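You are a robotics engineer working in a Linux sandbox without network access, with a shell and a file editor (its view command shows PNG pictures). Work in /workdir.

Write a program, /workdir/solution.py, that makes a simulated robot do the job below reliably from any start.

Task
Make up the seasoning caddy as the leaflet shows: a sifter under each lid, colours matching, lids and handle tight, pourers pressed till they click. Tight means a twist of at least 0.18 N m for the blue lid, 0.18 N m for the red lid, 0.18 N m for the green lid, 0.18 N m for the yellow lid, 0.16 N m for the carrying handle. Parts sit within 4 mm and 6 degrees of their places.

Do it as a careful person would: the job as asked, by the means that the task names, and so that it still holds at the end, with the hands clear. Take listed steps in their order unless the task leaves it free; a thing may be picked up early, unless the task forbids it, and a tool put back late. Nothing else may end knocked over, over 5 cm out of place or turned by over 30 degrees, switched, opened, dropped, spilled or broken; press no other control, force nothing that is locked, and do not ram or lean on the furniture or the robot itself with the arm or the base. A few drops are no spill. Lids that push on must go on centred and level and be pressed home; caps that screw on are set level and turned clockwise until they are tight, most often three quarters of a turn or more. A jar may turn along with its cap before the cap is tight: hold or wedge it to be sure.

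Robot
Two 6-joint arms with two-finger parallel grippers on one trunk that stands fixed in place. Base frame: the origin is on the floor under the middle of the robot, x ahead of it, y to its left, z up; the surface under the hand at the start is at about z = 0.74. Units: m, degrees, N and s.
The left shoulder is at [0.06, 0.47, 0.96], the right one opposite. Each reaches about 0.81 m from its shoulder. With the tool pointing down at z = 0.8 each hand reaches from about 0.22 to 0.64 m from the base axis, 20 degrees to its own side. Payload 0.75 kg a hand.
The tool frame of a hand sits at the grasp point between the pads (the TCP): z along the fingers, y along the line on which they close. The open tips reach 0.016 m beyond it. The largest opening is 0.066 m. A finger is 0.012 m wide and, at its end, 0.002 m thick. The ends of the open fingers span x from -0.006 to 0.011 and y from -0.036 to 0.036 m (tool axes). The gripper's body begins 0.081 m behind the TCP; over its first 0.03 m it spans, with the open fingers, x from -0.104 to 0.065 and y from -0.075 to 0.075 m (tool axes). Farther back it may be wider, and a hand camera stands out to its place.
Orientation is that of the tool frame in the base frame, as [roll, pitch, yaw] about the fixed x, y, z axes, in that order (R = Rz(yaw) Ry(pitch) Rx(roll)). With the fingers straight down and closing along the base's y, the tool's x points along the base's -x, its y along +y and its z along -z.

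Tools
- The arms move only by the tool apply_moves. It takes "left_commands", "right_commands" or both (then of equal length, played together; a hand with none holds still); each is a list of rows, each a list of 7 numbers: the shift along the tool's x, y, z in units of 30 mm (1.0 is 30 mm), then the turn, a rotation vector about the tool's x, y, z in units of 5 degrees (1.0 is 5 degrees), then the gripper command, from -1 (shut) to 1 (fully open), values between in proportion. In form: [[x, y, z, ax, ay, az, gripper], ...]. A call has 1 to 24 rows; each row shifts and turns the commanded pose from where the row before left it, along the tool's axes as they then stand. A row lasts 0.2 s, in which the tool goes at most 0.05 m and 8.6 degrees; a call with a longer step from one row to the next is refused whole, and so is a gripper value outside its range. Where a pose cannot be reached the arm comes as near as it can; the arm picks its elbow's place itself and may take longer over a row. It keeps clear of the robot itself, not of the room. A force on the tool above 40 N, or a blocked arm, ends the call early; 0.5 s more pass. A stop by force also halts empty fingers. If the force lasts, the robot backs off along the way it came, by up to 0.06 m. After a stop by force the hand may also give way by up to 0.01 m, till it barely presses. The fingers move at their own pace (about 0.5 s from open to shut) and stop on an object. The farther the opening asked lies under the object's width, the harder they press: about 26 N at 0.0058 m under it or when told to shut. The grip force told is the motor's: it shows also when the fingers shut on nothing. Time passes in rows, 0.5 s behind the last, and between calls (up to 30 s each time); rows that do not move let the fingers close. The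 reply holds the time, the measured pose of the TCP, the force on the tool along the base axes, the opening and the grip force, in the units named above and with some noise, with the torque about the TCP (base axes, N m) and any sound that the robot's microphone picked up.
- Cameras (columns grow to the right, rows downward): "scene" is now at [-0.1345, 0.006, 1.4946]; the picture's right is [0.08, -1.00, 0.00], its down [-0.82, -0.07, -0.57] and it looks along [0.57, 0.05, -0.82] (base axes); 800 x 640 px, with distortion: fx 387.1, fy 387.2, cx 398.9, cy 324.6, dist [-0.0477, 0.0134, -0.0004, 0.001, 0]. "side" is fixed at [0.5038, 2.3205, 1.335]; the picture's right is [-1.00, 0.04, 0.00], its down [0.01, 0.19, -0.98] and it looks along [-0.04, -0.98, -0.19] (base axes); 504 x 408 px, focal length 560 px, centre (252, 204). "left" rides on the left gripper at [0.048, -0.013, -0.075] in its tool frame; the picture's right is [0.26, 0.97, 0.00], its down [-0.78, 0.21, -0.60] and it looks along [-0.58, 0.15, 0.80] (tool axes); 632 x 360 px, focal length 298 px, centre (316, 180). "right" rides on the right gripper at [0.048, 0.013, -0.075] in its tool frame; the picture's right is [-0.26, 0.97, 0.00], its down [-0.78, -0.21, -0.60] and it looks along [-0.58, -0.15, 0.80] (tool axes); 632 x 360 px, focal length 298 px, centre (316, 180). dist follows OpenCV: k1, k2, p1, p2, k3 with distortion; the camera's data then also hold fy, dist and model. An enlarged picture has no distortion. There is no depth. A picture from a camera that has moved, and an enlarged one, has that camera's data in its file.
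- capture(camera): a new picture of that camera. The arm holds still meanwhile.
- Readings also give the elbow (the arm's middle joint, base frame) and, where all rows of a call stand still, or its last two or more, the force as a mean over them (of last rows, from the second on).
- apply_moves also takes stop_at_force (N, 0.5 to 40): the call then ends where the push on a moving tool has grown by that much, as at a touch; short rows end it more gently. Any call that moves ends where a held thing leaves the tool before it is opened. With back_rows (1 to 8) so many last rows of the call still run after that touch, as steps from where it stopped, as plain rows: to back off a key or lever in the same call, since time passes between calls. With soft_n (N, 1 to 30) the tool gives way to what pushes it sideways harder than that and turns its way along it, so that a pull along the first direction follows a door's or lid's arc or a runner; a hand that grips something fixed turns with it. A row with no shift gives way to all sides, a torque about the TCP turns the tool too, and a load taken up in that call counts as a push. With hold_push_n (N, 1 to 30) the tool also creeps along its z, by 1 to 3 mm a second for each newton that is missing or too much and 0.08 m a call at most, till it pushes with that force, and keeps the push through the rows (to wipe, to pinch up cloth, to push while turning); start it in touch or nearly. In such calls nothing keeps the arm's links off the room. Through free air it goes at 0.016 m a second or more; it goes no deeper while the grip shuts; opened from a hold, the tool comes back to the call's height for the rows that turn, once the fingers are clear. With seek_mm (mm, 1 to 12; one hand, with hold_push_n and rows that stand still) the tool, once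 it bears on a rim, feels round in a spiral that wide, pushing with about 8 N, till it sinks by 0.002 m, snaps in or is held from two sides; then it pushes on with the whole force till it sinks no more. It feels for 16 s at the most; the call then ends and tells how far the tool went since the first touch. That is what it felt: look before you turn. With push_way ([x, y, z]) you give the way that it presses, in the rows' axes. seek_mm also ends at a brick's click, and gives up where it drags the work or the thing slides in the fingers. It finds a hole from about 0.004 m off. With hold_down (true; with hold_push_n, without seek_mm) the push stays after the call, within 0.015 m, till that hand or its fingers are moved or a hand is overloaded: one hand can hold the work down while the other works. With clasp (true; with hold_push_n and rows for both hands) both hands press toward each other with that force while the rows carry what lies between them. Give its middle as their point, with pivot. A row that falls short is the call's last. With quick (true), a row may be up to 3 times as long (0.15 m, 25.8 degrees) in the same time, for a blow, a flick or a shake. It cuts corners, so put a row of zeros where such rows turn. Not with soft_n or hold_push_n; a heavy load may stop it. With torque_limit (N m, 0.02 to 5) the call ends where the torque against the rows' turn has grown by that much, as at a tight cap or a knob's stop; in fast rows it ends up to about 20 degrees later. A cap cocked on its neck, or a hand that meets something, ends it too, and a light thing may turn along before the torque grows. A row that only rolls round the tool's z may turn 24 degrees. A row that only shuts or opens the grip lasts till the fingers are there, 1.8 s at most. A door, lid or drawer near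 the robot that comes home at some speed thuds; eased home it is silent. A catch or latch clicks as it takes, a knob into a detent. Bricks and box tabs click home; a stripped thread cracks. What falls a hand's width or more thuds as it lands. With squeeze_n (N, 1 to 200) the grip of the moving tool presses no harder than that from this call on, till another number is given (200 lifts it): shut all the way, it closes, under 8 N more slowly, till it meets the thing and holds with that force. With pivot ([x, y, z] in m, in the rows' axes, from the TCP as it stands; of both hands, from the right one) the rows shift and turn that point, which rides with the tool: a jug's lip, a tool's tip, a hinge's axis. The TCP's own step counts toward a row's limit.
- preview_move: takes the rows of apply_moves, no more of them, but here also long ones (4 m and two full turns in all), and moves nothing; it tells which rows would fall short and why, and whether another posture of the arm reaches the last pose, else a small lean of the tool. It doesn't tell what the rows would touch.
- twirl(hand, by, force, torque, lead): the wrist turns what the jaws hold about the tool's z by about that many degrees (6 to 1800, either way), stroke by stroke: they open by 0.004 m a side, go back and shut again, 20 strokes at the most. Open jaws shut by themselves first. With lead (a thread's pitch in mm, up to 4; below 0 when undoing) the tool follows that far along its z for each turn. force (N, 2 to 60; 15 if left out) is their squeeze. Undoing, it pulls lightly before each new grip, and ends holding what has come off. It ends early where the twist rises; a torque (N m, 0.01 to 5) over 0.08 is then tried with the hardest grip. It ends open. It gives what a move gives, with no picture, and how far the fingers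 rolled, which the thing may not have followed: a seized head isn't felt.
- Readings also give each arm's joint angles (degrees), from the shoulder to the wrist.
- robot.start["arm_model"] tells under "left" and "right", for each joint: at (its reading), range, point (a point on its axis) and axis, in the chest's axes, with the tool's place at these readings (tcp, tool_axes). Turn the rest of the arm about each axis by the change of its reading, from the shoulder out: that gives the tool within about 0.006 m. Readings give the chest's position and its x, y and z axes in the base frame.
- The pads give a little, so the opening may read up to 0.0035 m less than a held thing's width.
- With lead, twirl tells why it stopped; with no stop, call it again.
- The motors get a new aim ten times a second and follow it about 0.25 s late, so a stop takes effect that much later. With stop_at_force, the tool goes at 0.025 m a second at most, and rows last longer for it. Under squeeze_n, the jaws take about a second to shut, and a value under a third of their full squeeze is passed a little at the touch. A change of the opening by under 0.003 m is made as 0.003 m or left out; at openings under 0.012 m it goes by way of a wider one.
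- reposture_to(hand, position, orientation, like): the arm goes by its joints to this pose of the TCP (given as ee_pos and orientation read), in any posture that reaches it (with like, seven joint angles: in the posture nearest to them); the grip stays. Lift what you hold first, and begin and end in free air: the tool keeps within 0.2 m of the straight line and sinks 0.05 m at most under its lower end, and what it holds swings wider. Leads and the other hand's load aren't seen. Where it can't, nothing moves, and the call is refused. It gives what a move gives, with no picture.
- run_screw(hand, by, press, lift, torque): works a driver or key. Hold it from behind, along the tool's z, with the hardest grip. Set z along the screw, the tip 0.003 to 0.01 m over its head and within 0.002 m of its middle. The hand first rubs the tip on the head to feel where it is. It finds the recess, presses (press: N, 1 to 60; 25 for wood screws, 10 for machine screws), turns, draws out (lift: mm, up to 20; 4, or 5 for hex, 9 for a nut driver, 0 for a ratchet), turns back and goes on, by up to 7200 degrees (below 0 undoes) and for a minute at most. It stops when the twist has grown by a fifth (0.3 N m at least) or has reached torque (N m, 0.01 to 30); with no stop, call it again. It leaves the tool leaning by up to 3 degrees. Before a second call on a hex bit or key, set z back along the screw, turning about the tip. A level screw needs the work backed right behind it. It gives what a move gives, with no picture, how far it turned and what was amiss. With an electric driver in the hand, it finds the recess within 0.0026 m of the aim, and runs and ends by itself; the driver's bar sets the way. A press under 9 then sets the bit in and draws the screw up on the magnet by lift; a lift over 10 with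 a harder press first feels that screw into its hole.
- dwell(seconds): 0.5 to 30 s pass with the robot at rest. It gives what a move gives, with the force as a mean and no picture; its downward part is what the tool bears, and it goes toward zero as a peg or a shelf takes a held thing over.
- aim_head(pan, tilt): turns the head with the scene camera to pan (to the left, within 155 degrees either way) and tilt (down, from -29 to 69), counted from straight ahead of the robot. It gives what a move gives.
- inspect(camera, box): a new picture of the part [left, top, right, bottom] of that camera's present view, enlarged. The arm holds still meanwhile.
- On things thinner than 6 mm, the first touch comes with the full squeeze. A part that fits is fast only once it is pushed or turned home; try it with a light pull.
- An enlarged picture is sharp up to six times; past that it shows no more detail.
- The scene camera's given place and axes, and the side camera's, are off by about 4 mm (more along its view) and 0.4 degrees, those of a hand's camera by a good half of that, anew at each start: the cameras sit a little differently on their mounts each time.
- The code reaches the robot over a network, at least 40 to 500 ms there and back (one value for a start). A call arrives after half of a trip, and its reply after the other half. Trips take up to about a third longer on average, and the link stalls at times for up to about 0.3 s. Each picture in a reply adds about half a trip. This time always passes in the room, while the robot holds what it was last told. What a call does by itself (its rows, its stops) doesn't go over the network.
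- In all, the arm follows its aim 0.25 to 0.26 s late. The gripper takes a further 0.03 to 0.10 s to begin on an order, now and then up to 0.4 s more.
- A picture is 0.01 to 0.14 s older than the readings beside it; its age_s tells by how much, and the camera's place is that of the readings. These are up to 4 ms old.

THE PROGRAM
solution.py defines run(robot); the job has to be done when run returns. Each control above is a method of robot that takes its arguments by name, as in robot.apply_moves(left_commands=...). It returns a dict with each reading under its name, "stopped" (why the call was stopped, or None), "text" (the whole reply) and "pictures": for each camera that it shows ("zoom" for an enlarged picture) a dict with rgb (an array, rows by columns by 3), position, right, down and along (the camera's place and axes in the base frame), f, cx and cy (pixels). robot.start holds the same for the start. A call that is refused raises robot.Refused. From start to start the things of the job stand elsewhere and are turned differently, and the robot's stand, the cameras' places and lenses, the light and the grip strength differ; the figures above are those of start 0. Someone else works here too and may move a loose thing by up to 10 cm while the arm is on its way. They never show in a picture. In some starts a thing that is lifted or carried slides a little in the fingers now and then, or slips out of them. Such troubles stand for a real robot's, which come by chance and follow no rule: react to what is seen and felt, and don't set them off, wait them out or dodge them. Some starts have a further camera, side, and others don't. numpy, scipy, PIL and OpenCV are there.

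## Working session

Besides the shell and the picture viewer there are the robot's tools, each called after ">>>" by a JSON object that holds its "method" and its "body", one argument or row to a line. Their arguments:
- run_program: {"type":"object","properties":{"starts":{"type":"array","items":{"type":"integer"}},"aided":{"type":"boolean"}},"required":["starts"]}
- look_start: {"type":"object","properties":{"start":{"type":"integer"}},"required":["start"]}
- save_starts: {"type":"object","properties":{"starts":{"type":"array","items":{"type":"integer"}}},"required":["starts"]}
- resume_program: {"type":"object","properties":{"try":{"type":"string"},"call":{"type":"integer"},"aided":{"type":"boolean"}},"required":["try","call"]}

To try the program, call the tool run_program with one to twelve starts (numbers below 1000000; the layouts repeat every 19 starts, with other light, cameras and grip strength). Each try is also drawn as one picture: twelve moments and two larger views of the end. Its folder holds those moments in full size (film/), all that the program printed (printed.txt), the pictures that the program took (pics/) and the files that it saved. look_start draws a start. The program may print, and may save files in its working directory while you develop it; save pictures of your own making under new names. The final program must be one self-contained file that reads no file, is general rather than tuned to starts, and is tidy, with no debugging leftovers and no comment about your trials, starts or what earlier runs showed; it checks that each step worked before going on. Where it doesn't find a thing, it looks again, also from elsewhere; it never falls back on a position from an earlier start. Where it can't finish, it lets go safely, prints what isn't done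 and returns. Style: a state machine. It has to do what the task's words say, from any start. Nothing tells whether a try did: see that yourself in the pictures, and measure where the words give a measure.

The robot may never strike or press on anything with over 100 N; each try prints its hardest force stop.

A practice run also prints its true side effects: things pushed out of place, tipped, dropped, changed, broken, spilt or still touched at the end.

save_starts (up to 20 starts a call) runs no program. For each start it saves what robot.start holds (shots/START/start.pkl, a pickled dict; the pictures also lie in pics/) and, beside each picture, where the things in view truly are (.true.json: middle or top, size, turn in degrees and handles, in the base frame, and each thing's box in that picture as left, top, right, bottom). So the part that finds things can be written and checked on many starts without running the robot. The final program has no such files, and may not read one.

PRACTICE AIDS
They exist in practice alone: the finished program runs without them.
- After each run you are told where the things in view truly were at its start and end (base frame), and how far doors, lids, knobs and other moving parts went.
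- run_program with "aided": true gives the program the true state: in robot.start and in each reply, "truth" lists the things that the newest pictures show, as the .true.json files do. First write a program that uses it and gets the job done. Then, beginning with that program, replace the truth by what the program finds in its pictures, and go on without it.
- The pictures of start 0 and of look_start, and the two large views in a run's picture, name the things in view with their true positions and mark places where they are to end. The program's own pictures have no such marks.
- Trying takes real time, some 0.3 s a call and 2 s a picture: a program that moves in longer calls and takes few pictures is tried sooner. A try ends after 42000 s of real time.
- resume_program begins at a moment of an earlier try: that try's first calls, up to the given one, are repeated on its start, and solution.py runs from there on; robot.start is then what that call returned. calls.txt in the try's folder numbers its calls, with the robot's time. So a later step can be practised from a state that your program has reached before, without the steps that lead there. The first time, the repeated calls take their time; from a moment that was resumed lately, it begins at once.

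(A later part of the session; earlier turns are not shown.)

```bash
cd /workdir && cat src/00_head.py src/10_geom.py src/20_arm.py
```

```text
"""Makes up the seasoning caddy in the order of its leaflet.

Lengths are in metres and angles in radians unless a name says otherwise.
"""
import copy
import functools
import itertools
from collections import namedtuple

import cv2
import numpy as np
from scipy.sparse import csgraph, csr_matrix
from scipy.spatial import cKDTree
from scipy.spatial.transform import Rotation

DEG = np.pi / 180
UP = np.array([0.0, 0.0, 1.0])
TABLE = 0.74


class Trouble(Exception):
    """A step did not work out; the message says what was seen or felt."""


# ---------------------------------------------------------------- geometry

def rot_x(a):
    c, s = np.cos(a), np.sin(a)
    return np.array([[1.0, 0, 0], [0, c, -s], [0, s, c]])


def rot_y(a):
    c, s = np.cos(a), np.sin(a)
    return np.array([[c, 0, s], [0, 1.0, 0], [-s, 0, c]])


def rot_z(a):
    c, s = np.cos(a), np.sin(a)
    return np.array([[c, -s, 0], [s, c, 0], [0, 0, 1.0]])


def rot(vector):
    return cv2.Rodrigues(np.asarray(vector, float))[0]


def rot_vector(R):
    return Rotation.from_matrix(R).as_rotvec()


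def norm(v):
    return np.linalg.norm(v, axis=-1)


def unit(v):
    v = np.asarray(v, float)
    return v / np.maximum(norm(v), 1e-12)[..., None]


def wrap(a):
    return (a + np.pi) % (2 * np.pi) - np.pi


def bearing(v):
    return np.arctan2(v[1], v[0])


def heading(a):
    """Level unit vectors at the bearings a."""
    a = np.asarray(a, float)
    return np.stack([np.cos(a), np.sin(a), 0 * a], -1)


def at_height(p, z):
    return np.array([p[0], p[1], z])


def between(a, b):
    """The smallest rotation that turns direction a into direction b."""
    axis = np.cross(a, b)
    return rot(unit(axis) * np.arctan2(norm(axis), np.dot(a, b)))


def angle_between(a, b):
    return np.arctan2(norm(np.cross(a, b)), np.dot(a, b))


def hand_axes(yaw, tilt=0.0):
    """Fingers down and leaning by tilt toward the bearing yaw, the hand's camera on the other side."""
    return rot_z(yaw) @ rot_y(np.pi - tilt)


def gauss_newton(residual, x, steps=3, scale=None):
    """Least squares; with scale, its first residuals are weighted down beyond that size.

    residual(x) returns (measured residuals, prior residuals). Returns x and its information matrix.
    """
    x = np.array(x, float)
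    for _ in range(steps):
        data, prior = residual(x)
        r = np.concatenate([data, prior])
        J = np.stack([(np.concatenate(residual(x + 1e-6 * e)) - r) / 1e-6 for e in np.eye(len(x))], 1)
        step = np.zeros(len(x))
        for _ in range(4 if scale else 1):
            w = np.ones(len(r))
            if scale:
                w[:len(data)] = 1 / (1 + ((r + J @ step)[:len(data)] / scale) ** 2)
            info = J.T @ (J * w[:, None]) + 1e-9 * np.eye(len(x))
            step = -np.linalg.solve(info, J.T @ (w * r))
        x += step
    return x, info


# ---------------------------------------------------------------- arms

UPPER_ARM = np.array([0.05955, 0.0, 0.3])
FOREARM = 0.3
TOOL = 0.1996
OPEN = 0.066
# The readings hold only while the elbow stays well bent.
JOINT_LOW = np.array([-170, -100, 35, -150, -100, -171]) * DEG
JOINT_HIGH = np.array([170, 64, 165, 150, 121, 171]) * DEG
LEAST_BEND = 10 * DEG
WRIST_DOWN, WRIST_UP = np.array([[0, 0, 0, 0, 1.0, 0], [0, 0, 0, 0, -1.0, 0]])
STIFFNESS = np.array([70.0, 146.0, 140.0, 25.0, 35.0, 18.0])
FRICTION_PLAY = np.array([0.22, 0.70, 0.42, 0.12, 0.18, 0.35]) * DEG
STILL = np.array([0.04, 0.05, 0.08, 0.1, 0.1, 0.2]) * DEG
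# Calibration: five joint offsets, shift and turn of the base, shift and turn of the camera.
CALIBRATION_SPREAD = np.concatenate([np.array([1, 1, 5, 4, 4]) * DEG, [0.01] * 3, np.array([0.5, 0.5, 2]) * DEG,
                                     [0.003] * 3, [0.3 * DEG] * 3])


def chain(q):
    """TCP, tool axes, joint points and joint axes, from the shoulder, for the joint angles q."""
    waist = rot_z(q[0])
    upper = waist @ rot_y(q[1])
    fore = upper @ rot_y(q[2])
    elbow = upper @ UPPER_ARM
    wrist = elbow + FOREARM * fore[:, 2]
    rolled = fore @ rot_z(q[3])
    R = rolled @ rot_y(q[4]) @ rot_z(q[5])
    points = np.array([0 * elbow, 0 * elbow, elbow, wrist, wrist, wrist])
    axes = np.array([UP, waist[:, 1], waist[:, 1], fore[:, 2], rolled[:, 1], R[:, 2]])
    return wrist + TOOL * R[:, 2], R, points, axes


def inverse(p, R, near):
    """Joint angles for a pose from the shoulder, with the wrist bent and rolled as in near; None if out of reach."""
    wrist = p - TOOL * R[:, 2]
    upper, bend = norm(UPPER_ARM), np.arctan2(UPPER_ARM[0], UPPER_ARM[2])
    c = (wrist @ wrist - upper ** 2 - FOREARM ** 2) / (2 * upper * FOREARM)
    if abs(c) > 1:
        return None
    e = np.arccos(c)
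    waist = bearing(wrist)
    shoulder = (np.arctan2(norm(wrist[:2]), wrist[2]) - bend
                - np.arctan2(FOREARM * np.sin(e), upper + FOREARM * np.cos(e)))
    M = (rot_z(waist) @ rot_y(shoulder + e + bend)).T @ R
    way = 1.0 if near[4] > 0 else -1.0
    return np.array([waist, shoulder, e + bend, np.arctan2(way * M[1, 2], way * M[0, 2]),
                     way * np.arccos(np.clip(M[2, 2], -1, 1)),
                     near[5] + wrap(np.arctan2(way * M[2, 1], -way * M[2, 0]) - near[5])])


def wrench_torques(q, force, torque=(0, 0, 0)):
    """The joint torques with which the tool exerts this force and torque at the TCP."""
    p, _, points, axes = chain(q)
    return np.cross(axes, p - points) @ np.asarray(force, float) + axes @ np.asarray(torque, float)


def sag(q):
    """How far each motor's aim must lead its joint to bear the arm's weight."""
    _, R, points, axes = chain(q)
    upper, fore, tool = (axes @ np.cross(v, 9.81 * UP) for v in (points[2], points[3] - points[2], R[:, 2]))
    return np.array([0, 0.2 * upper[1] + 0.225 * fore[1] - 0.2, 0.2 * fore[2], 0.07 * tool[3], 0.025 * tool[4], 0]) * DEG


class Arm:
    """One arm: its calibrated kinematics, and moves that make up for its soft, rubbing joints."""

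    def __init__(self, robot, name):
        self.robot, self.name = robot, name
        self.side = 1.0 if name == "right" else -1.0
        model = robot.start["arm_model"][name]
        self.shoulder = np.array(robot.start["chest position"]) + model["point"][1]
        self.calibration = np.zeros(len(CALIBRATION_SPREAD))
        self.lens = np.array([0.0477, 0.0126 * self.side, -0.0752])
        along = unit([-0.5769, -0.1528 * self.side, 0.8024])
        right = unit(np.cross(along, -UP))
        self.lens_axes = np.stack([right, np.cross(along, right), along], 1) * [-1, -1, 1]
        self.opening = OPEN
        self.load = 0.0
        self.play = np.stack([0 * FRICTION_PLAY, FRICTION_PLAY], 1)
        self.play_spread = np.tile(np.eye(2) * (0.12 * DEG) ** 2, (6, 1, 1))
        self.read(robot.start)
        self.aim = self.q + sag(self.q)

    # -- kinematics

    def read(self, reply):
        get = lambda key: np.array(reply[f"{self.name}_{key}"], float)
        angles = get("joint angles")[[0, 1, 3, 4, 5, 6]] * DEG * [self.side, 1, 1, self.side, 1, self.side]
        # The TCP's reading is finer than the rounded joint readings, so it sharpens them.
        p, _, points, axes = chain(angles)
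        J = np.cross(axes, p - points).T
        self.q = angles + J.T @ np.linalg.solve(J @ J.T + 0.01 * np.eye(3), get("ee_pos") - self.shoulder - p)
        self.width, self.grip_force = float(get("grip_width")), float(get("grip_force"))
        self.force, self.torque = get("force"), get("ft_torque")
        self.reply = reply

    def pose(self, q=None, calibration=None):
        """Where the TCP truly is at the joint readings q, and its axes."""
        c = self.calibration if calibration is None else calibration
        p, R = chain((self.q if q is None else q) + np.r_[0, c[:5]])[:2]
        base = rot(c[8:11])
        return self.shoulder + c[5:8] + base @ p, base @ R

    def mount(self, calibration=None):
        """The camera's place and axes in the tool frame."""
        c = self.calibration if calibration is None else calibration
        return self.lens + c[11:14], self.lens_axes @ rot(c[14:17])

    def camera(self, q=None, calibration=None):
        p, R = self.pose(q, calibration)
        lens, axes = self.mount(calibration)
        return p + R @ lens, R @ axes

    def solve(self, p, R, near=WRIST_DOWN, margin=0.0):
        """The joint readings that put the TCP truly at this pose, the wrist as in near; or None."""
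        c = self.calibration
        base = rot(c[8:11])
        q = inverse(base.T @ (p - self.shoulder - c[5:8]), base.T @ R, near + np.r_[0, c[:5]])
        if q is None:
            return None
        q -= np.r_[0, c[:5]]
        within = np.all(q > JOINT_LOW + margin) and np.all(q < JOINT_HIGH - margin)
        return q if within and abs(q[4]) > LEAST_BEND + margin else None

    def path(self, poses, start=None):
        """Joint readings along a list of poses, or None if one is out of reach."""
        qs = [self.q if start is None else start]
        for p, R in poses:
            qs.append(self.solve(p, R, qs[-1]))
            if qs[-1] is None:
                return None
        return qs[1:]

    # -- moves

    def lead(self, q, force=(0, 0, 0), torque=(0, 0, 0)):
        """How far the aims lead the joints, friction apart, when the tool exerts this force and torque."""
        return sag(q) + wrench_torques(q, np.asarray(force) + 9.81 * self.load * UP, torque) / STIFFNESS

    def send(self, aims, openings=None, **options):
        """Runs the motors' aims through these joint angles, a row each."""
        rows, ends = [], []
        last = self.aim
        for k, aim in enumerate(aims):
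            (p0, R0), (p1, R1) = chain(last)[:2], chain(aim)[:2]
            turn = max(norm(rot_vector(R0.T @ R1)), np.abs(aim - last).max() / 2)
            parts = int(max(1, np.ceil(norm(p1 - p0) / 0.045), np.ceil(turn / (8 * DEG))))
            if openings is not None:
                self.opening = openings[k]
            for q in np.linspace(last, aim, parts + 1)[1:]:
                p1, R1 = chain(q)[:2]
                rows.append([*(R0.T @ (p1 - p0) / 0.03), *(rot_vector(R0.T @ R1) / (5 * DEG)),
                             np.clip(2 * self.opening / OPEN - 1, -1, 1)])
                ends.append(q)
                p0, R0 = p1, R1
            last = aim
        for k in range(0, len(rows), 24):
            commands = {f"{self.name}_commands": np.array(rows[k:k + 24]).tolist()}
            reply = self.robot.apply_moves(**commands, **options)
            self.read(reply)
            self.aim = ends[k:k + 24][-1]
            if reply["stopped"]:
                self.find_aim()
                return reply["stopped"]
        return None

    def find_aim(self):
        """Works out the motors' aims from the force reading, after a call was cut short."""
        _, _, points, axes = chain(self.q)
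        torques = np.r_[np.cross(axes[:3], points[3] - points[:3]) @ self.force, axes[3:] @ self.torque]
        self.aim = self.q + sag(self.q) - torques / STIFFNESS

    def follow(self, qs, force=(0, 0, 0), torque=(0, 0, 0), free=True, **options):
        """Moves through the joint readings qs, a row each. Returns why it was stopped, or None."""
        aims, first, last = [], self.q, self.q
            ahead = qs[min(k + 1, len(qs) - 1)] - last
            moving = np.abs(ahead) > STILL
            way = np.sign(ahead) * moving if k == 0 else np.where(moving, np.sign(ahead), way)
            aims.append(q + self.lead(q, force, torque) + self.play[:, 0] + way * self.play[:, 1])
            last = np.where(moving, q, last)
        stopped = self.send(aims, **options)
        if free and not stopped:
            self.learn_play(way * (way * (self.q - first) > 0.12 * DEG))
        return stopped

    def learn_play(self, way):
        """Learns from the joints that have just slid how far their aims must lead: a bias, and friction."""
        self.play_spread[:, 0, 0] += (0.05 * DEG) ** 2
        for j in np.nonzero(way)[0]:
            h, spread = np.array([1.0, way[j]]), self.play_spread[j]
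            surprise = (self.aim - self.q - self.lead(self.q))[j] - h @ self.play[j]
            gain = spread @ h / (h @ spread @ h + (0.15 * DEG) ** 2)
            self.play[j] += gain * np.clip(surprise, -0.5 * DEG, 0.5 * DEG)
            self.play_spread[j] = spread - np.outer(gain, h @ spread)

    def line(self, p, R=None, step=0.03, turn=6 * DEG):
        """Joint readings along a straight, eased move to this pose, or None."""
        p0, R0 = self.pose()
        vector = np.zeros(3) if R is None else rot_vector(R @ R0.T)
        count = int(max(1, np.ceil(1.3 * norm(p - p0) / step), np.ceil(1.3 * norm(vector) / turn)))
        return self.path([(p0 + s * (p - p0), rot(s * vector) @ R0) for s in eased(count)])

    def swing(self, q):
        """Goes to the joint readings q by the joints, through free air."""
        aim = q + self.lead(q)
        count = int(max(2, np.ceil(norm(chain(q)[0] - chain(self.q)[0]) / 0.03),
                        np.ceil(np.abs(aim - self.aim).max() / (7 * DEG))))
        return self.follow([self.q + s * (q - self.q) for s in eased(count)])

    def restart(self, q):
        """Goes to q by an absolute order, after which the motors' aims are known exactly."""
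        aim = q + self.lead(q)
        p, R = chain(aim)[:2]
        like = np.insert(aim * [self.side, 1, 1, self.side, 1, self.side], 2, 0) / DEG
        self.read(self.robot.reposture_to(
            hand=self.name, position=(p + self.shoulder).tolist(), like=like.tolist(),
            orientation=Rotation.from_matrix(R).as_euler("xyz", degrees=True).tolist()))
        self.aim = aim

    def grip(self, opening, **options):
        return self.send([self.aim], [opening], **options)


def eased(count):
    """Shares of a move after each of its rows, slower at both ends."""
    s = np.arange(1, count + 1) / count
    return s - 0.6 * np.sin(2 * np.pi * s) / (2 * np.pi) if count > 2 else s
```

```bash
cd /workdir && cat src/30_view.py src/40_caddy.py src/45_parts.py
```

```text
# ---------------------------------------------------------------- pictures

class View:
    """A picture with its camera's place p and axes R (right, down, along)."""

    def __init__(self, picture, pose=None, gain=(1, 1, 1)):
        self.raw = np.asarray(picture["rgb"])
        self.rgb = self.raw.astype(np.float32) * np.float32(gain)
        self.size = np.array(self.raw.shape[1::-1])
        self.focal = np.array([picture["f"], picture.get("fy", picture["f"])], float)
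        self.centre = np.array([picture["cx"], picture["cy"]], float) - 0.5
        self.dist = picture.get("dist")
        u, _, vt = np.linalg.svd(np.array([picture["right"], picture["down"], picture["along"]], float).T)
        self.p, self.R = pose or (np.array(picture["position"], float), u @ vt)
        self.hidden = np.zeros(self.raw.shape[:2], np.float32)

    def moved(self, x, about):
        """The same picture, its camera turned by x[:3] about a point and shifted by x[3:]."""
        view, turn = copy.copy(self), rot(x[:3])
        view.p, view.R = about + turn @ (self.p - about) + x[3:], turn @ self.R
        return view

    def project(self, points):
        d = (np.asarray(points, float) - self.p) @ self.R
        n = d[..., :2] / np.maximum(d[..., 2:], 1e-3)
        if self.dist is not None:
            k1, k2, p1, p2, k3 = self.dist
            x, y = n[..., 0], n[..., 1]
            r2 = np.minimum(x * x + y * y, 4.0)
            g = 1 + r2 * (k1 + r2 * (k2 + r2 * k3))
            n = np.stack([x * g + 2 * p1 * x * y + p2 * (r2 + 2 * x * x),
                          y * g + 2 * p2 * x * y + p1 * (r2 + 2 * y * y)], -1)
        return n * self.focal + self.centre

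    def ray(self, pixels):
        n = (np.asarray(pixels, float) - self.centre) / self.focal
        if self.dist is not None:
            n = cv2.undistortPoints(n.reshape(-1, 1, 2), np.eye(3), np.array(self.dist, float)).reshape(n.shape)
        return np.concatenate([n, np.ones_like(n[..., :1])], -1) @ self.R.T

    def on_level(self, pixels, z):
        """The points at height z that these pixels show."""
        d = self.ray(pixels)
        return self.p + d * ((z - self.p[2]) / d[..., 2])[..., None]

    def scale(self, point):
        """Pixels to the metre at this point."""
        return self.focal[0] / max((point - self.p) @ self.R[:, 2], 0.02)

    def shows(self, pixels, margin=2):
        inside = np.all((pixels > margin) & (pixels < self.size - 1 - margin), -1)
        return inside & (sample(self.hidden, pixels) < 0.01)

    def hide(self, points, grow=0):
        """Marks what lies behind the convex hull of these points as unseen."""
        pixels = np.clip(self.project(points), -5000, 5000).astype(np.int32)
        hull = cv2.convexHull(pixels)
        cv2.fillConvexPoly(self.hidden, hull, 1.0)
        if grow:
            cv2.polylines(self.hidden, [hull], True, 1.0, 2 * int(grow) + 1)


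def sample(image, pixels):
    """The image's values at these pixels, interpolated."""
    pixels = np.asarray(pixels, np.float32)
    shape = pixels.shape[:-1]
    count = int(np.prod(shape))
    flat = np.zeros((-(-max(count, 1) // 1024) * 1024, 2), np.float32)
    flat[:count] = pixels.reshape(-1, 2)
    out = cv2.remap(image, flat.reshape(-1, 1024, 2), None, cv2.INTER_LINEAR, borderMode=cv2.BORDER_REPLICATE)
    return out.reshape(len(flat), -1)[:count].reshape(shape + image.shape[2:])


def blur(image, sigma):
    return cv2.GaussianBlur(image, (0, 0), sigma)


def chroma(rgb):
    """Colour apart from brightness: red against green, and yellow against blue."""
    r, g, b = np.moveaxis(np.asarray(rgb, np.float32), -1, 0)
    total = r + g + b + 30
    return np.stack([(r - g) / total, (0.5 * (r + g) - b) / total], -1)


def level_grid(low, high, z, cell):
    """Points of a level rectangle, x down its rows and y along them."""
    x, y = np.meshgrid(np.arange(low[0], high[0], cell), np.arange(low[1], high[1], cell), indexing="ij")
    return np.stack([x, y, np.full_like(x, z)], -1)


def edge_normals(view, points, inward, along):
    """Unit steps in the picture across edges that run along `along`, to the side of inward."""
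    start = view.project(points)
    normal = unit(view.project(points + 1e-4 * along) - start)[:, ::-1] * [1, -1]
    return normal * np.where(np.sum((view.project(points + 1e-4 * inward) - start) * normal, 1) < 0, -1, 1)[:, None]


def trace(view, points, inward, along, reach, colour):
    """Looks for an edge across each point, within reach pixels.

    The edges run along `along`, and inward points to the side that has this colour.
    Returns the pixels found, the edges' normals, which points found an edge and which were in sight.
    """
    start, normal = view.project(points), edge_normals(view, points, inward, along)
    tangent = normal[:, ::-1] * [1, -1]
    steps = np.arange(-np.ceil(reach) - 3, np.ceil(reach) + 3.01, 0.5)
    grid = start[:, None] + normal[:, None] * steps[:, None]
    colours = sum(sample(view.rgb, grid + k * tangent[:, None]) for k in (-1.5, -0.5, 0.5, 1.5)) / 4
    colours = cv2.GaussianBlur(colours, (7, 1), 1.2, sigmaY=0.01)
    slope = norm(colours[:, 6:-4] - colours[:, 4:-6])
    steps = steps[5:-5]
    score = slope * np.exp(-0.5 * (steps / reach) ** 2) * outline_rating(colour, colours[:, 10:], colours[:, :-10])
    score[:, [0, -1]] = 0
    score[:, 1:-1] *= (slope[:, 1:-1] >= slope[:, 2:]) & (slope[:, 1:-1] >= slope[:, :-2])
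    rows, best = np.arange(len(points)), np.clip(score.argmax(1), 1, len(steps) - 2)
    a, b, c = (slope[rows, best + k] for k in (-1, 0, 1))
    shift = np.clip(0.25 * (a - c) / np.minimum(a - 2 * b + c, -1e-6), -0.25, 0.25)
    found = start + normal * (steps[best] + shift)[:, None]
    seen = view.shows(start) & view.shows(found + 2 * normal) & view.shows(found - 2 * normal)
    return found, normal, seen & (score[rows, best] > 2.5), seen


def misfit(view, points, found, normal):
    """How many pixels each point lies off the edge that was found for it."""
    return np.sum((view.project(points) - found) * normal, 1)


# ---------------------------------------------------------------- colours and outlines

PAINT = {"blue": (55, 95, 170), "red": (180, 55, 50), "green": (65, 135, 80), "yellow": (210, 175, 55),
         "orange": (200, 110, 45), "wood": (160, 125, 75)}
BAMBOO = np.array([165.0, 143.0, 111.0])
ROOM_GREY = np.array([112.0, 115.0, 118.0])


def likeness(rgb, colour):
    """How much these pixels look like a colour, from 0 to 1."""
    tint, light = chroma(rgb), np.mean(rgb, -1)
    if colour == "bamboo":
        off = (tint - chroma(BAMBOO)) / np.float32([0.035, 0.04])
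        return np.exp(-0.5 * np.sum(off * off, -1) ** 1.5)
    if colour in PAINT:
        own = chroma(PAINT[colour])
        along, across = tint @ unit(own), tint @ unit(own[::-1] * [1, -1])
        strength = np.clip((along / norm(own) - 0.3) / 0.3, 0, 1)
        return np.float32(strength * np.exp(-0.5 * (np.arctan2(across, along) / (13 * DEG)) ** 4))
    grey = np.clip((0.1 - norm(tint)) / 0.04, 0, 1)
    return np.float32(grey * np.clip((95 - light) / 30, 0, 1) if colour == "black" else grey)


def outline_rating(colour, inner, outer):
    """How well the colours on both sides of an edge suit the outline of a piece of this colour."""
    own = likeness(inner, colour)
    if colour in PAINT:
        return own * (1.15 - likeness(outer, colour))
    if colour == "white":
        return own * (np.min(inner, -1) > np.min(outer, -1))
    if colour == "black":
        return own * (np.mean(inner, -1) < np.mean(outer, -1))
    if colour == "cream":
        yellower = np.clip((chroma(inner) - chroma(outer))[..., 1] / 0.02, 0, 1)
        return own * (yellower + (np.mean(inner, -1) > np.mean(outer, -1))) / 2
    return own


class Outlined:
    """A thing that is made out by its edges.

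    Its edges(eye) lists what an eye sees of them, as (points, way into the piece, way along the edge, colour).
    """

    def trace(self, view, reach):
        """Its edge points that a view shows, with the pixels and normals found, and how many were in sight."""
        results, seen = [(np.zeros((0, 3)), np.zeros((0, 2)), np.zeros((0, 2)))], 0
        for points, inward, along, colour in self.edges(view.p):
            found, normal, good, in_sight = trace(view, points, inward, along, reach, colour)
            results.append((points[good], found[good], normal[good]))
            seen += in_sight.sum()
        return (*(np.concatenate(column) for column in zip(*results)), seen)

    def contrast(self, view, shifts, width, stride=1):
        """How plainly a view shows its outline, this wide, with the thing moved by each of these shifts (0 to 1)."""
        total, count = np.zeros(len(shifts)), 0
        for *group, colour in self.edges(view.p):
            points, inward, along = (column[::stride] for column in group)
            pixels = view.project(points + shifts[:, None])
            across = max(1.5, width * view.scale(points[0])) * edge_normals(view, points, inward, along)
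            inner, outer = (sample(view.rgb, pixels + way * across) for way in (1, -1))
            plain = np.minimum(norm(inner - outer) / 35, 1) * np.minimum(outline_rating(colour, inner, outer), 1)
            total += np.where(view.shows(pixels), plain, 0.25).sum(1)
            count += len(points)
        return total / max(count, 1)


def search(view, poses, reach, step, stride=1):
    """The best match in a view among these poses of a thing, each shifted level within reach, and its contrast."""
    reach = np.broadcast_to(reach, 2)
    shifts = level_grid(-reach, reach + 1e-6, 0, step).reshape(-1, 3)
    scores = np.array([pose.contrast(view, shifts, 0.8 * step, stride) for pose in poses])
    k, j = np.unravel_index(scores.argmax(), scores.shape)
    return poses[k].shifted(shifts[j]), scores[k, j]


# ---------------------------------------------------------------- the caddy and its surroundings

TOP = 0.765
WELL_DEPTH = 0.013
WELLS = {"blue": (-0.108, -0.038, 0.0242), "red": (-0.036, -0.038, 0.0242), "green": (0.036, -0.038, 0.0242),
         "yellow": (0.108, -0.038, 0.0242), "black": (-0.108, 0.038, 0.0232), "orange": (0.108, 0.038, 0.0232),
         "steel": (0.05, 0.04, 0.0162)}
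SITES = {name: well[:2] for name, well in WELLS.items()} | {"stud": (-0.012, 0.030)}
TRAY_FLOOR = 0.744
LEAFLET_SLOPE = rot_y(30 * DEG) @ UP


def straight_edge(start, end, inward, step):
    """Points along an edge short of its ends, each with the way inward and the way along."""
    start, end = np.array(start, float), np.array(end, float)
    shares = np.linspace(0, 1, int(norm(end - start) / step) + 1)[1:-1]
    return [(start + s * (end - start), inward, unit(end - start)) for s in shares]


def rectangle_edges(half, step):
    corners = np.array([[1, 1, 0], [-1, 1, 0], [-1, -1, 0], [1, -1, 0]]) * [*half, 0]
    return [row for a, b in zip(corners, np.roll(corners, -1, 0)) for row in straight_edge(a, b, unit(-a - b), step)]


class Board(Outlined):
    """A flat-sided thing on the table: its place, at its own height LEVEL, and its turn."""

    def __init__(self, x, y, yaw):
        self.state = np.array([x, y, yaw], float)
        self.p, self.yaw, self.R = np.array([x, y, self.LEVEL]), yaw, rot_z(yaw)

    def at(self, x, y, z=0.0):
        return self.p + self.R @ [x, y, z]

    def place(self, points):
        return self.p + points @ self.R.T

    def local(self, points):
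        return (points - self.p) @ self.R

    def shifted(self, shift):
        return type(self)(*(self.p + shift)[:2], self.yaw)

    def outside(self, points):
        """How far points lie outside its rectangle, seen from above."""
        return np.max(np.abs(self.local(points)[..., :2]) - self.HALF, -1)

    def edges(self, eye):
        points, inward, along = np.array(self.EDGES).transpose(1, 0, 2) @ self.R.T
        return [(self.p + points, inward, along, self.COLOUR)]


class Caddy(Board):
    LEVEL, HALF, COLOUR = TOP, np.array([0.15, 0.075]), "bamboo"
    EDGES = rectangle_edges(HALF, 0.005) + [(r * out + [x, y, 0], out, np.cross(out, UP)) for x, y, r in WELLS.values()
                                            for out in heading(np.arange(0, 360, 10) * DEG)]

    def site(self, name, height=0.0):
        """The point over a well or the stud at this height above the wells' floors."""
        return self.at(*SITES[name], height - WELL_DEPTH)

    def colour(self, view):
        """The colour of its wood in the raw picture."""
        points, inward = self.edges(view.p)[0][:2]
        pixels = view.project(points + 0.005 * inward)
        return np.median(sample(view.raw, pixels[view.shows(pixels)]), 0)


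class Tray(Board):
    LEVEL, HALF, COLOUR = 0.751, np.array([0.14, 0.13]), "cream"
    # Its near side shows down to the foot of the wall.
    EDGES = [(point - 0.007 * UP * (inward[0] > 0.5), inward, along) for point, inward, along in rectangle_edges(HALF, 0.014)]


class Leaflet(Board):
    """The leaflet's stand, placed by the middle of its foot."""
    LEVEL, COLOUR, WIDTH, LENGTH = TABLE, "white", 0.42, 0.297
    EDGES = straight_edge((0, -WIDTH / 2, 0.002), (0, WIDTH / 2, 0.002), LEAFLET_SLOPE, 0.02)
    for y in (-WIDTH / 2, WIDTH / 2):
        EDGES += straight_edge((0, y, 0), LENGTH * LEAFLET_SLOPE + (0, y, 0), (0, -np.sign(y), 0), 0.02)


class TableEdge(Board):
    LEVEL, COLOUR = TABLE, "white"
    EDGES = straight_edge((0, -0.4, 0), (0, 0.4, 0), (1, 0, 0), 0.015)


def search_caddy(view, around, reach, yaws):
    """The pose at which the caddy's pattern best matches the wood in a view, and how well (0 to 1)."""
    cell, half = 0.004, 44
    span = reach + half * cell
    grid = level_grid(around[:2] - span, around[:2] + span, TOP, cell)
    pixels = view.project(grid)
    smooth = blur(view.rgb, max(0.7, 0.3 * cell * view.scale(at_height(around, TOP))))
    image = np.float32((2 * likeness(sample(smooth, pixels), "bamboo") - 1) * view.shows(pixels))
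    offsets = level_grid([-half * cell] * 2, [(half + 0.5) * cell] * 2, 0, cell)
    best = (-1.0, None)
    for yaw in yaws:
        local = (offsets @ rot_z(yaw))[..., :2]
        outside = np.max(np.abs(local) - Caddy.HALF, -1)
        in_well = np.any([norm(local - [x, y]) < r for x, y, r in WELLS.values()], 0)
        pattern = np.float32(np.where(in_well, -1.0, np.where(outside < 0, 1.0, -0.5 * (outside < 0.02))))
        scores = cv2.matchTemplate(image, pattern, cv2.TM_CCORR) / np.abs(pattern).sum()
        i, j = np.unravel_index(scores.argmax(), scores.shape)
        if scores[i, j] > best[0]:
            best = (scores[i, j], Caddy(*grid[i + half, j + half, :2], yaw))
    return best[1], best[0]


def fit_board(view, board, reaches=(0.004, 0.002, 0.001)):
    """Fits a board's pose to its edges in a view. Returns it, and the share of its edges in sight that fit."""
    for reach in reaches:
        pixels = max(2.0, reach * view.scale(board.p))
        points, found, normal, seen = board.trace(view, pixels)
        local, start, kind = board.local(points), board.state, type(board)

        def residual(x):
            return misfit(view, kind(*x).place(local), found, normal), (x - start) / [0.01, 0.01, 0.1]
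        board = kind(*gauss_newton(residual, start, 2, max(0.5, pixels / 5))[0])
    return board, np.sum(np.abs(residual(board.state)[0]) < 1.2) / max(seen, len(board.EDGES) / 7)


def register(view, caddy, reaches=(0.008, 0.006, 0.004, 0.002, 0.001, 0.001)):
    """Moves a view's camera till it sees the caddy where that stands. Returns it, its edges and their share."""
    first = view
    x = np.zeros(6)
    for reach in reaches:
        pixels = max(2.0, reach * view.scale(caddy.p))
        points, found, normal, seen = caddy.trace(view, pixels)

        def residual(x):
            return misfit(first.moved(x, caddy.p), points, found, normal), x / ([0.1] * 3 + [0.03] * 3)
        x = gauss_newton(residual, x, 2, max(0.4, pixels / 6))[0]
        view = first.moved(x, caddy.p)
    good = np.abs(residual(x)[0]) < 0.9
    return view, (points[good], found[good], normal[good]), good.sum() / max(seen, 60)


# ---------------------------------------------------------------- parts

def profile(*corners):
    """The outline of a turned piece from its foot up, given as (radius, height) in mm."""
    return 0.001 * np.array(corners, float).T


# The room that each kind of part takes up.
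BULK = {
    "jar": profile((23, 0), (23, 52), (18.5, 56), (18.5, 70)),
    "cruet": profile((22.2, 0), (22.2, 72), (12, 90), (12, 104)),
    "holder": profile((15, 0), (15, 61)),
    "sifter": profile((18.7, 0), (18.7, 10)),
    "lid": profile((23.3, 0), (23.3, 22.6)),
    "pourer": profile((6.8, 0), (6.8, 10.2), (12.9, 10.3), (12.9, 20), (3.5, 23), (2.3, 40.5)),
    "handle": profile((7, 0), (7, 119.9), (9, 120), (17, 126), (17, 144), (13, 148)),
    "sleeve": profile((11.5, 0), (11.5, 23)),
    "stud": profile((11, 0), (11, 2), (4, 2.1), (4, 17)),
}
# The pieces of it that a camera makes out, with their colour (None: the part's own).
LOOKS = {
    "jar": [(None, profile((23, 19.4), (23, 45.2)))],
    "cruet": [(None, profile((22.2, 23.3), (22.2, 50.5)))],
    "holder": [("steel", profile((14.7, 0), (14.7, 57))), ("steel", profile((12.9, 60.5), (0, 60.5))),
               ("black", profile((2.8, 61), (0, 61)))],
    "sifter": [(None, profile((18.5, 9.8), (0, 9.8)))],
    "lid": [(None, profile((0, 0), (23.3, 0), (23.3, 22.6), (0, 22.6)))],
    "pourer": [(None, profile((0, 0), (6, 0), (6.8, 1.5), (6.8, 10.3), (12.9, 10.3), (12.9, 20), (3.5, 23))),
               ("steel", profile((3.5, 23), (2.3, 40.5), (0, 40.5)))],
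    "handle": [(None, profile((9, 120), (17, 126), (17, 144), (13, 148), (0, 148))),
               ("steel", profile((0, 0), (7, 0), (7, 120)))],
}


class Part(Outlined):
    """A turned part: where the middle of its foot is, and its axis from there to its top."""

    def __init__(self, kind, colour, p=(0, 0, 0), axis=UP):
        self.kind, self.colour = kind, colour
        self.p, self.axis = np.array(p, float), unit(axis)
        self.radius, self.height = BULK[kind].max(1)

    def __str__(self):
        return self.kind if self.colour in ("steel", "white", "wood") else f"{self.colour} {self.kind}"

    @property
    def middle(self):
        return self.at(self.height / 2)

    @property
    def upright(self):
        return self.axis[2] > 0.7

    def at(self, height):
        return self.p + height * self.axis

    def posed(self, p, axis=UP, height=0.0):
        """The same part with this axis, and with the point at this height on it at p."""
        return Part(self.kind, self.colour, p - height * unit(axis), axis)

    def shifted(self, shift):
        return self.posed(self.p + shift, self.axis)

    def holds(self, points, shape, margin=0.0):
        """Whether points lie within a profile of the part, grown by a margin."""
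        d = points - self.p
        z = d @ self.axis
        r = np.sqrt(np.maximum(np.sum(d * d, -1) - z * z, 0))
        return (r < np.interp(z, shape[1], shape[0]) + margin) & (z > shape[1, 0] - margin) & (z < shape[1, -1] + margin)

    def rings(self, step=1.0, count=16):
        """Rings of points on its surface, at each corner of its bulk and at most a step apart."""
        radii, heights = BULK[self.kind]
        z = np.union1d(heights, np.arange(0, self.height, step))
        ring = heading(np.arange(count) * 2 * np.pi / count) @ between(UP, self.axis).T
        return self.p + z[:, None, None] * self.axis + np.interp(z, heights, radii)[:, None, None] * ring

    def hide_in(self, view, grow=3):
        rings = self.rings()
        for pair in zip(rings, rings[1:]):
            view.hide(np.vstack(pair), grow)

    def edges(self, eye):
        sight = eye - self.p
        height = sight @ self.axis
        u = unit(sight - height * self.axis)
        v, away = np.cross(self.axis, u), max(sight @ u, 1e-6)
        groups = []
        for colour, shape in LOOKS[self.kind]:
            rows = []
            r, z = shape
            dr, dz = unit(np.diff(shape).T).T
            for k in np.nonzero(r)[0]:
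                angles = np.linspace(0, 2 * np.pi, int(12 + 1700 * r[k]), endpoint=False)
                out = np.outer(np.cos(angles), u) + np.outer(np.sin(angles), v)
                # A rim shows as an outline where just one of the faces that meet there faces the eye.
                below, above = ((dz[j] * (away * np.cos(angles) - r[k]) - dr[j] * (height - z[k])) / norm(sight)
                                if 0 <= j < len(dr) else -np.ones_like(angles) for j in (k - 1, k))
                for j, way, shown in ((k - 1, -1, (below > 0.15) & (above < 0)), (k, 1, (above > 0.15) & (below < 0))):
                    rows += [(self.at(z[k]) + r[k] * o, way * (dr[j] * o + dz[j] * self.axis), np.cross(self.axis, o))
                             for o in out[shown]]
            for k in np.nonzero(dz > 0.1)[0]:
                slope = dr[k] / dz[k]
                c = (r[k] + slope * (height - z[k])) / away
                for o in [c * u + side * np.sqrt(1 - c * c) * v for side in (1, -1)] if abs(c) < 1 else []:
                    rows += [(self.at(z[k] + h) + (r[k] + slope * h) * o, -o, dr[k] * o + dz[k] * self.axis)
                             for h in np.arange(0.001, z[k + 1] - z[k], 0.0025 * norm(sight) / away)]
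            if not rows:
                continue
            points, inward, along = np.array(rows).transpose(1, 0, 2)
            shown = np.ones(len(points), bool)
            if self.kind in ("pourer", "handle"):
                to_eye = unit(eye - points)
                outward = unit(np.cross(to_eye, along))
                outward *= -np.sign(np.sum(outward * inward, 1))[:, None]
                run = np.arange(-0.04, 0.04, 0.001)
                rays = (points + 0.0008 * outward)[:, None] + to_eye[:, None] * run[:, None]
                shown = ~np.any(self.holds(rays, shape) | self.holds(rays, BULK[self.kind]) & (run > 0), 1)
            if shown.any():
                groups.append((points[shown], inward[shown], along[shown], colour or self.colour))
        return groups


def fit_part(views, part, shift, lean, reaches=(0.003, 0.002, 0.001, 0.001)):
    """Fits a part's pose to its edges in some views.

    The columns of shift and lean span how far its middle is expected to be off and turned.
    Returns the part as fitted, and the share of its edges in sight that fit.
    """
    first, x = part, np.zeros(6)

    def moved(x):
        return first.posed(first.middle + shift @ x[:3], rot(lean @ x[3:]) @ first.axis, first.height / 2)

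    for reach in reaches:
        sizes = [max(2.0, reach * view.scale(first.middle)) for view in views]
        traces = [part.trace(view, size) for view, size in zip(views, sizes)]

        def residual(x):
            now = moved(x)
            turn = between(part.axis, now.axis)
            return np.concatenate([misfit(view, now.p + (t[0] - part.p) @ turn.T, *t[1:3]) * min(1.0, 3 / size)
                                   for view, t, size in zip(views, traces, sizes)]), x
        x = gauss_newton(residual, x, 2, 0.6)[0]
        fitting = np.sum(np.abs(residual(x)[0]) < 1.2)
        part = moved(x)
    return part, fitting / max(sum(t[3] for t in traces), 25)


def resting_poses(part, point, yaws):
    """Ways in which a part may rest with its thickest place over a point of the floor."""
    if part.kind == "pourer":
        return [part.posed(point + part.radius * UP, heading(yaw), 0.015) for yaw in yaws]
    if part.kind == "handle":
        return [part.posed(point + part.radius * UP, heading(yaw) + 0.04 * UP, 0.135) for yaw in yaws]
    return [part.posed(point)]


def fit_resting(views, part, reaches=(0.003, 0.002, 0.001, 0.001)):
    """Fits the pose of a part that is known to rest on a floor."""
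    if part.kind in ("pourer", "handle"):
        lean = np.stack([5 * DEG * UP, 3 * DEG * np.cross(part.axis, UP), 0 * UP], 1)
        return fit_part(views, part, np.diag([0.004, 0.004, 0.001]), lean, reaches)
    return fit_part(views, part, np.diag([0.004, 0.004, 0.0003]), np.zeros((3, 3)), reaches)


def find_resting(view, part, floor):
    """The best match in a view for a part that rests on one of these floor points, and its contrast."""
    centre = floor.mean(0)
    shifts = floor - centre
    yaws = np.arange(0, 360, 6 if part.kind == "handle" else 20) * DEG
    poses = resting_poses(part, centre, yaws)
    scores = np.zeros((len(poses), len(shifts)))
    colour = blur(likeness(view.rgb, part.colour) * (1 - view.hidden), 0.002 * view.scale(centre))
    for k, pose in enumerate(poses):
        points, inward = pose.edges(view.p)[0][:2]
        likely = sample(colour, view.project((points + 0.003 * inward)[::6] + shifts[:, None])).mean(1) > 0.2
        if likely.any():
            scores[k, likely] = pose.contrast(view, shifts[likely], 0.0025, 3)
    best = (None, 0.0)
    for _ in range(6):
        k, j = np.unravel_index(scores.argmax(), scores.shape)
        if scores[k, j] <= 0.6 * best[1]:
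            break
        near = resting_poses(part, floor[j], yaws[k] + (yaws[1] - yaws[0]) * np.array([-0.5, 0, 0.5]))
        found = fit_resting([view], search(view, near, 0.003, 0.0015)[0])[0]
        score = found.contrast(view, np.zeros((1, 3)), 0.0015)[0]
        best = max(best, (found, score), key=lambda match: match[1])
        alike = np.abs(wrap(yaws[:len(poses)] - yaws[k])) < 25 * DEG
        scores[np.ix_(alike, norm(shifts - shifts[j]) < 0.008)] = 0
    return best
```

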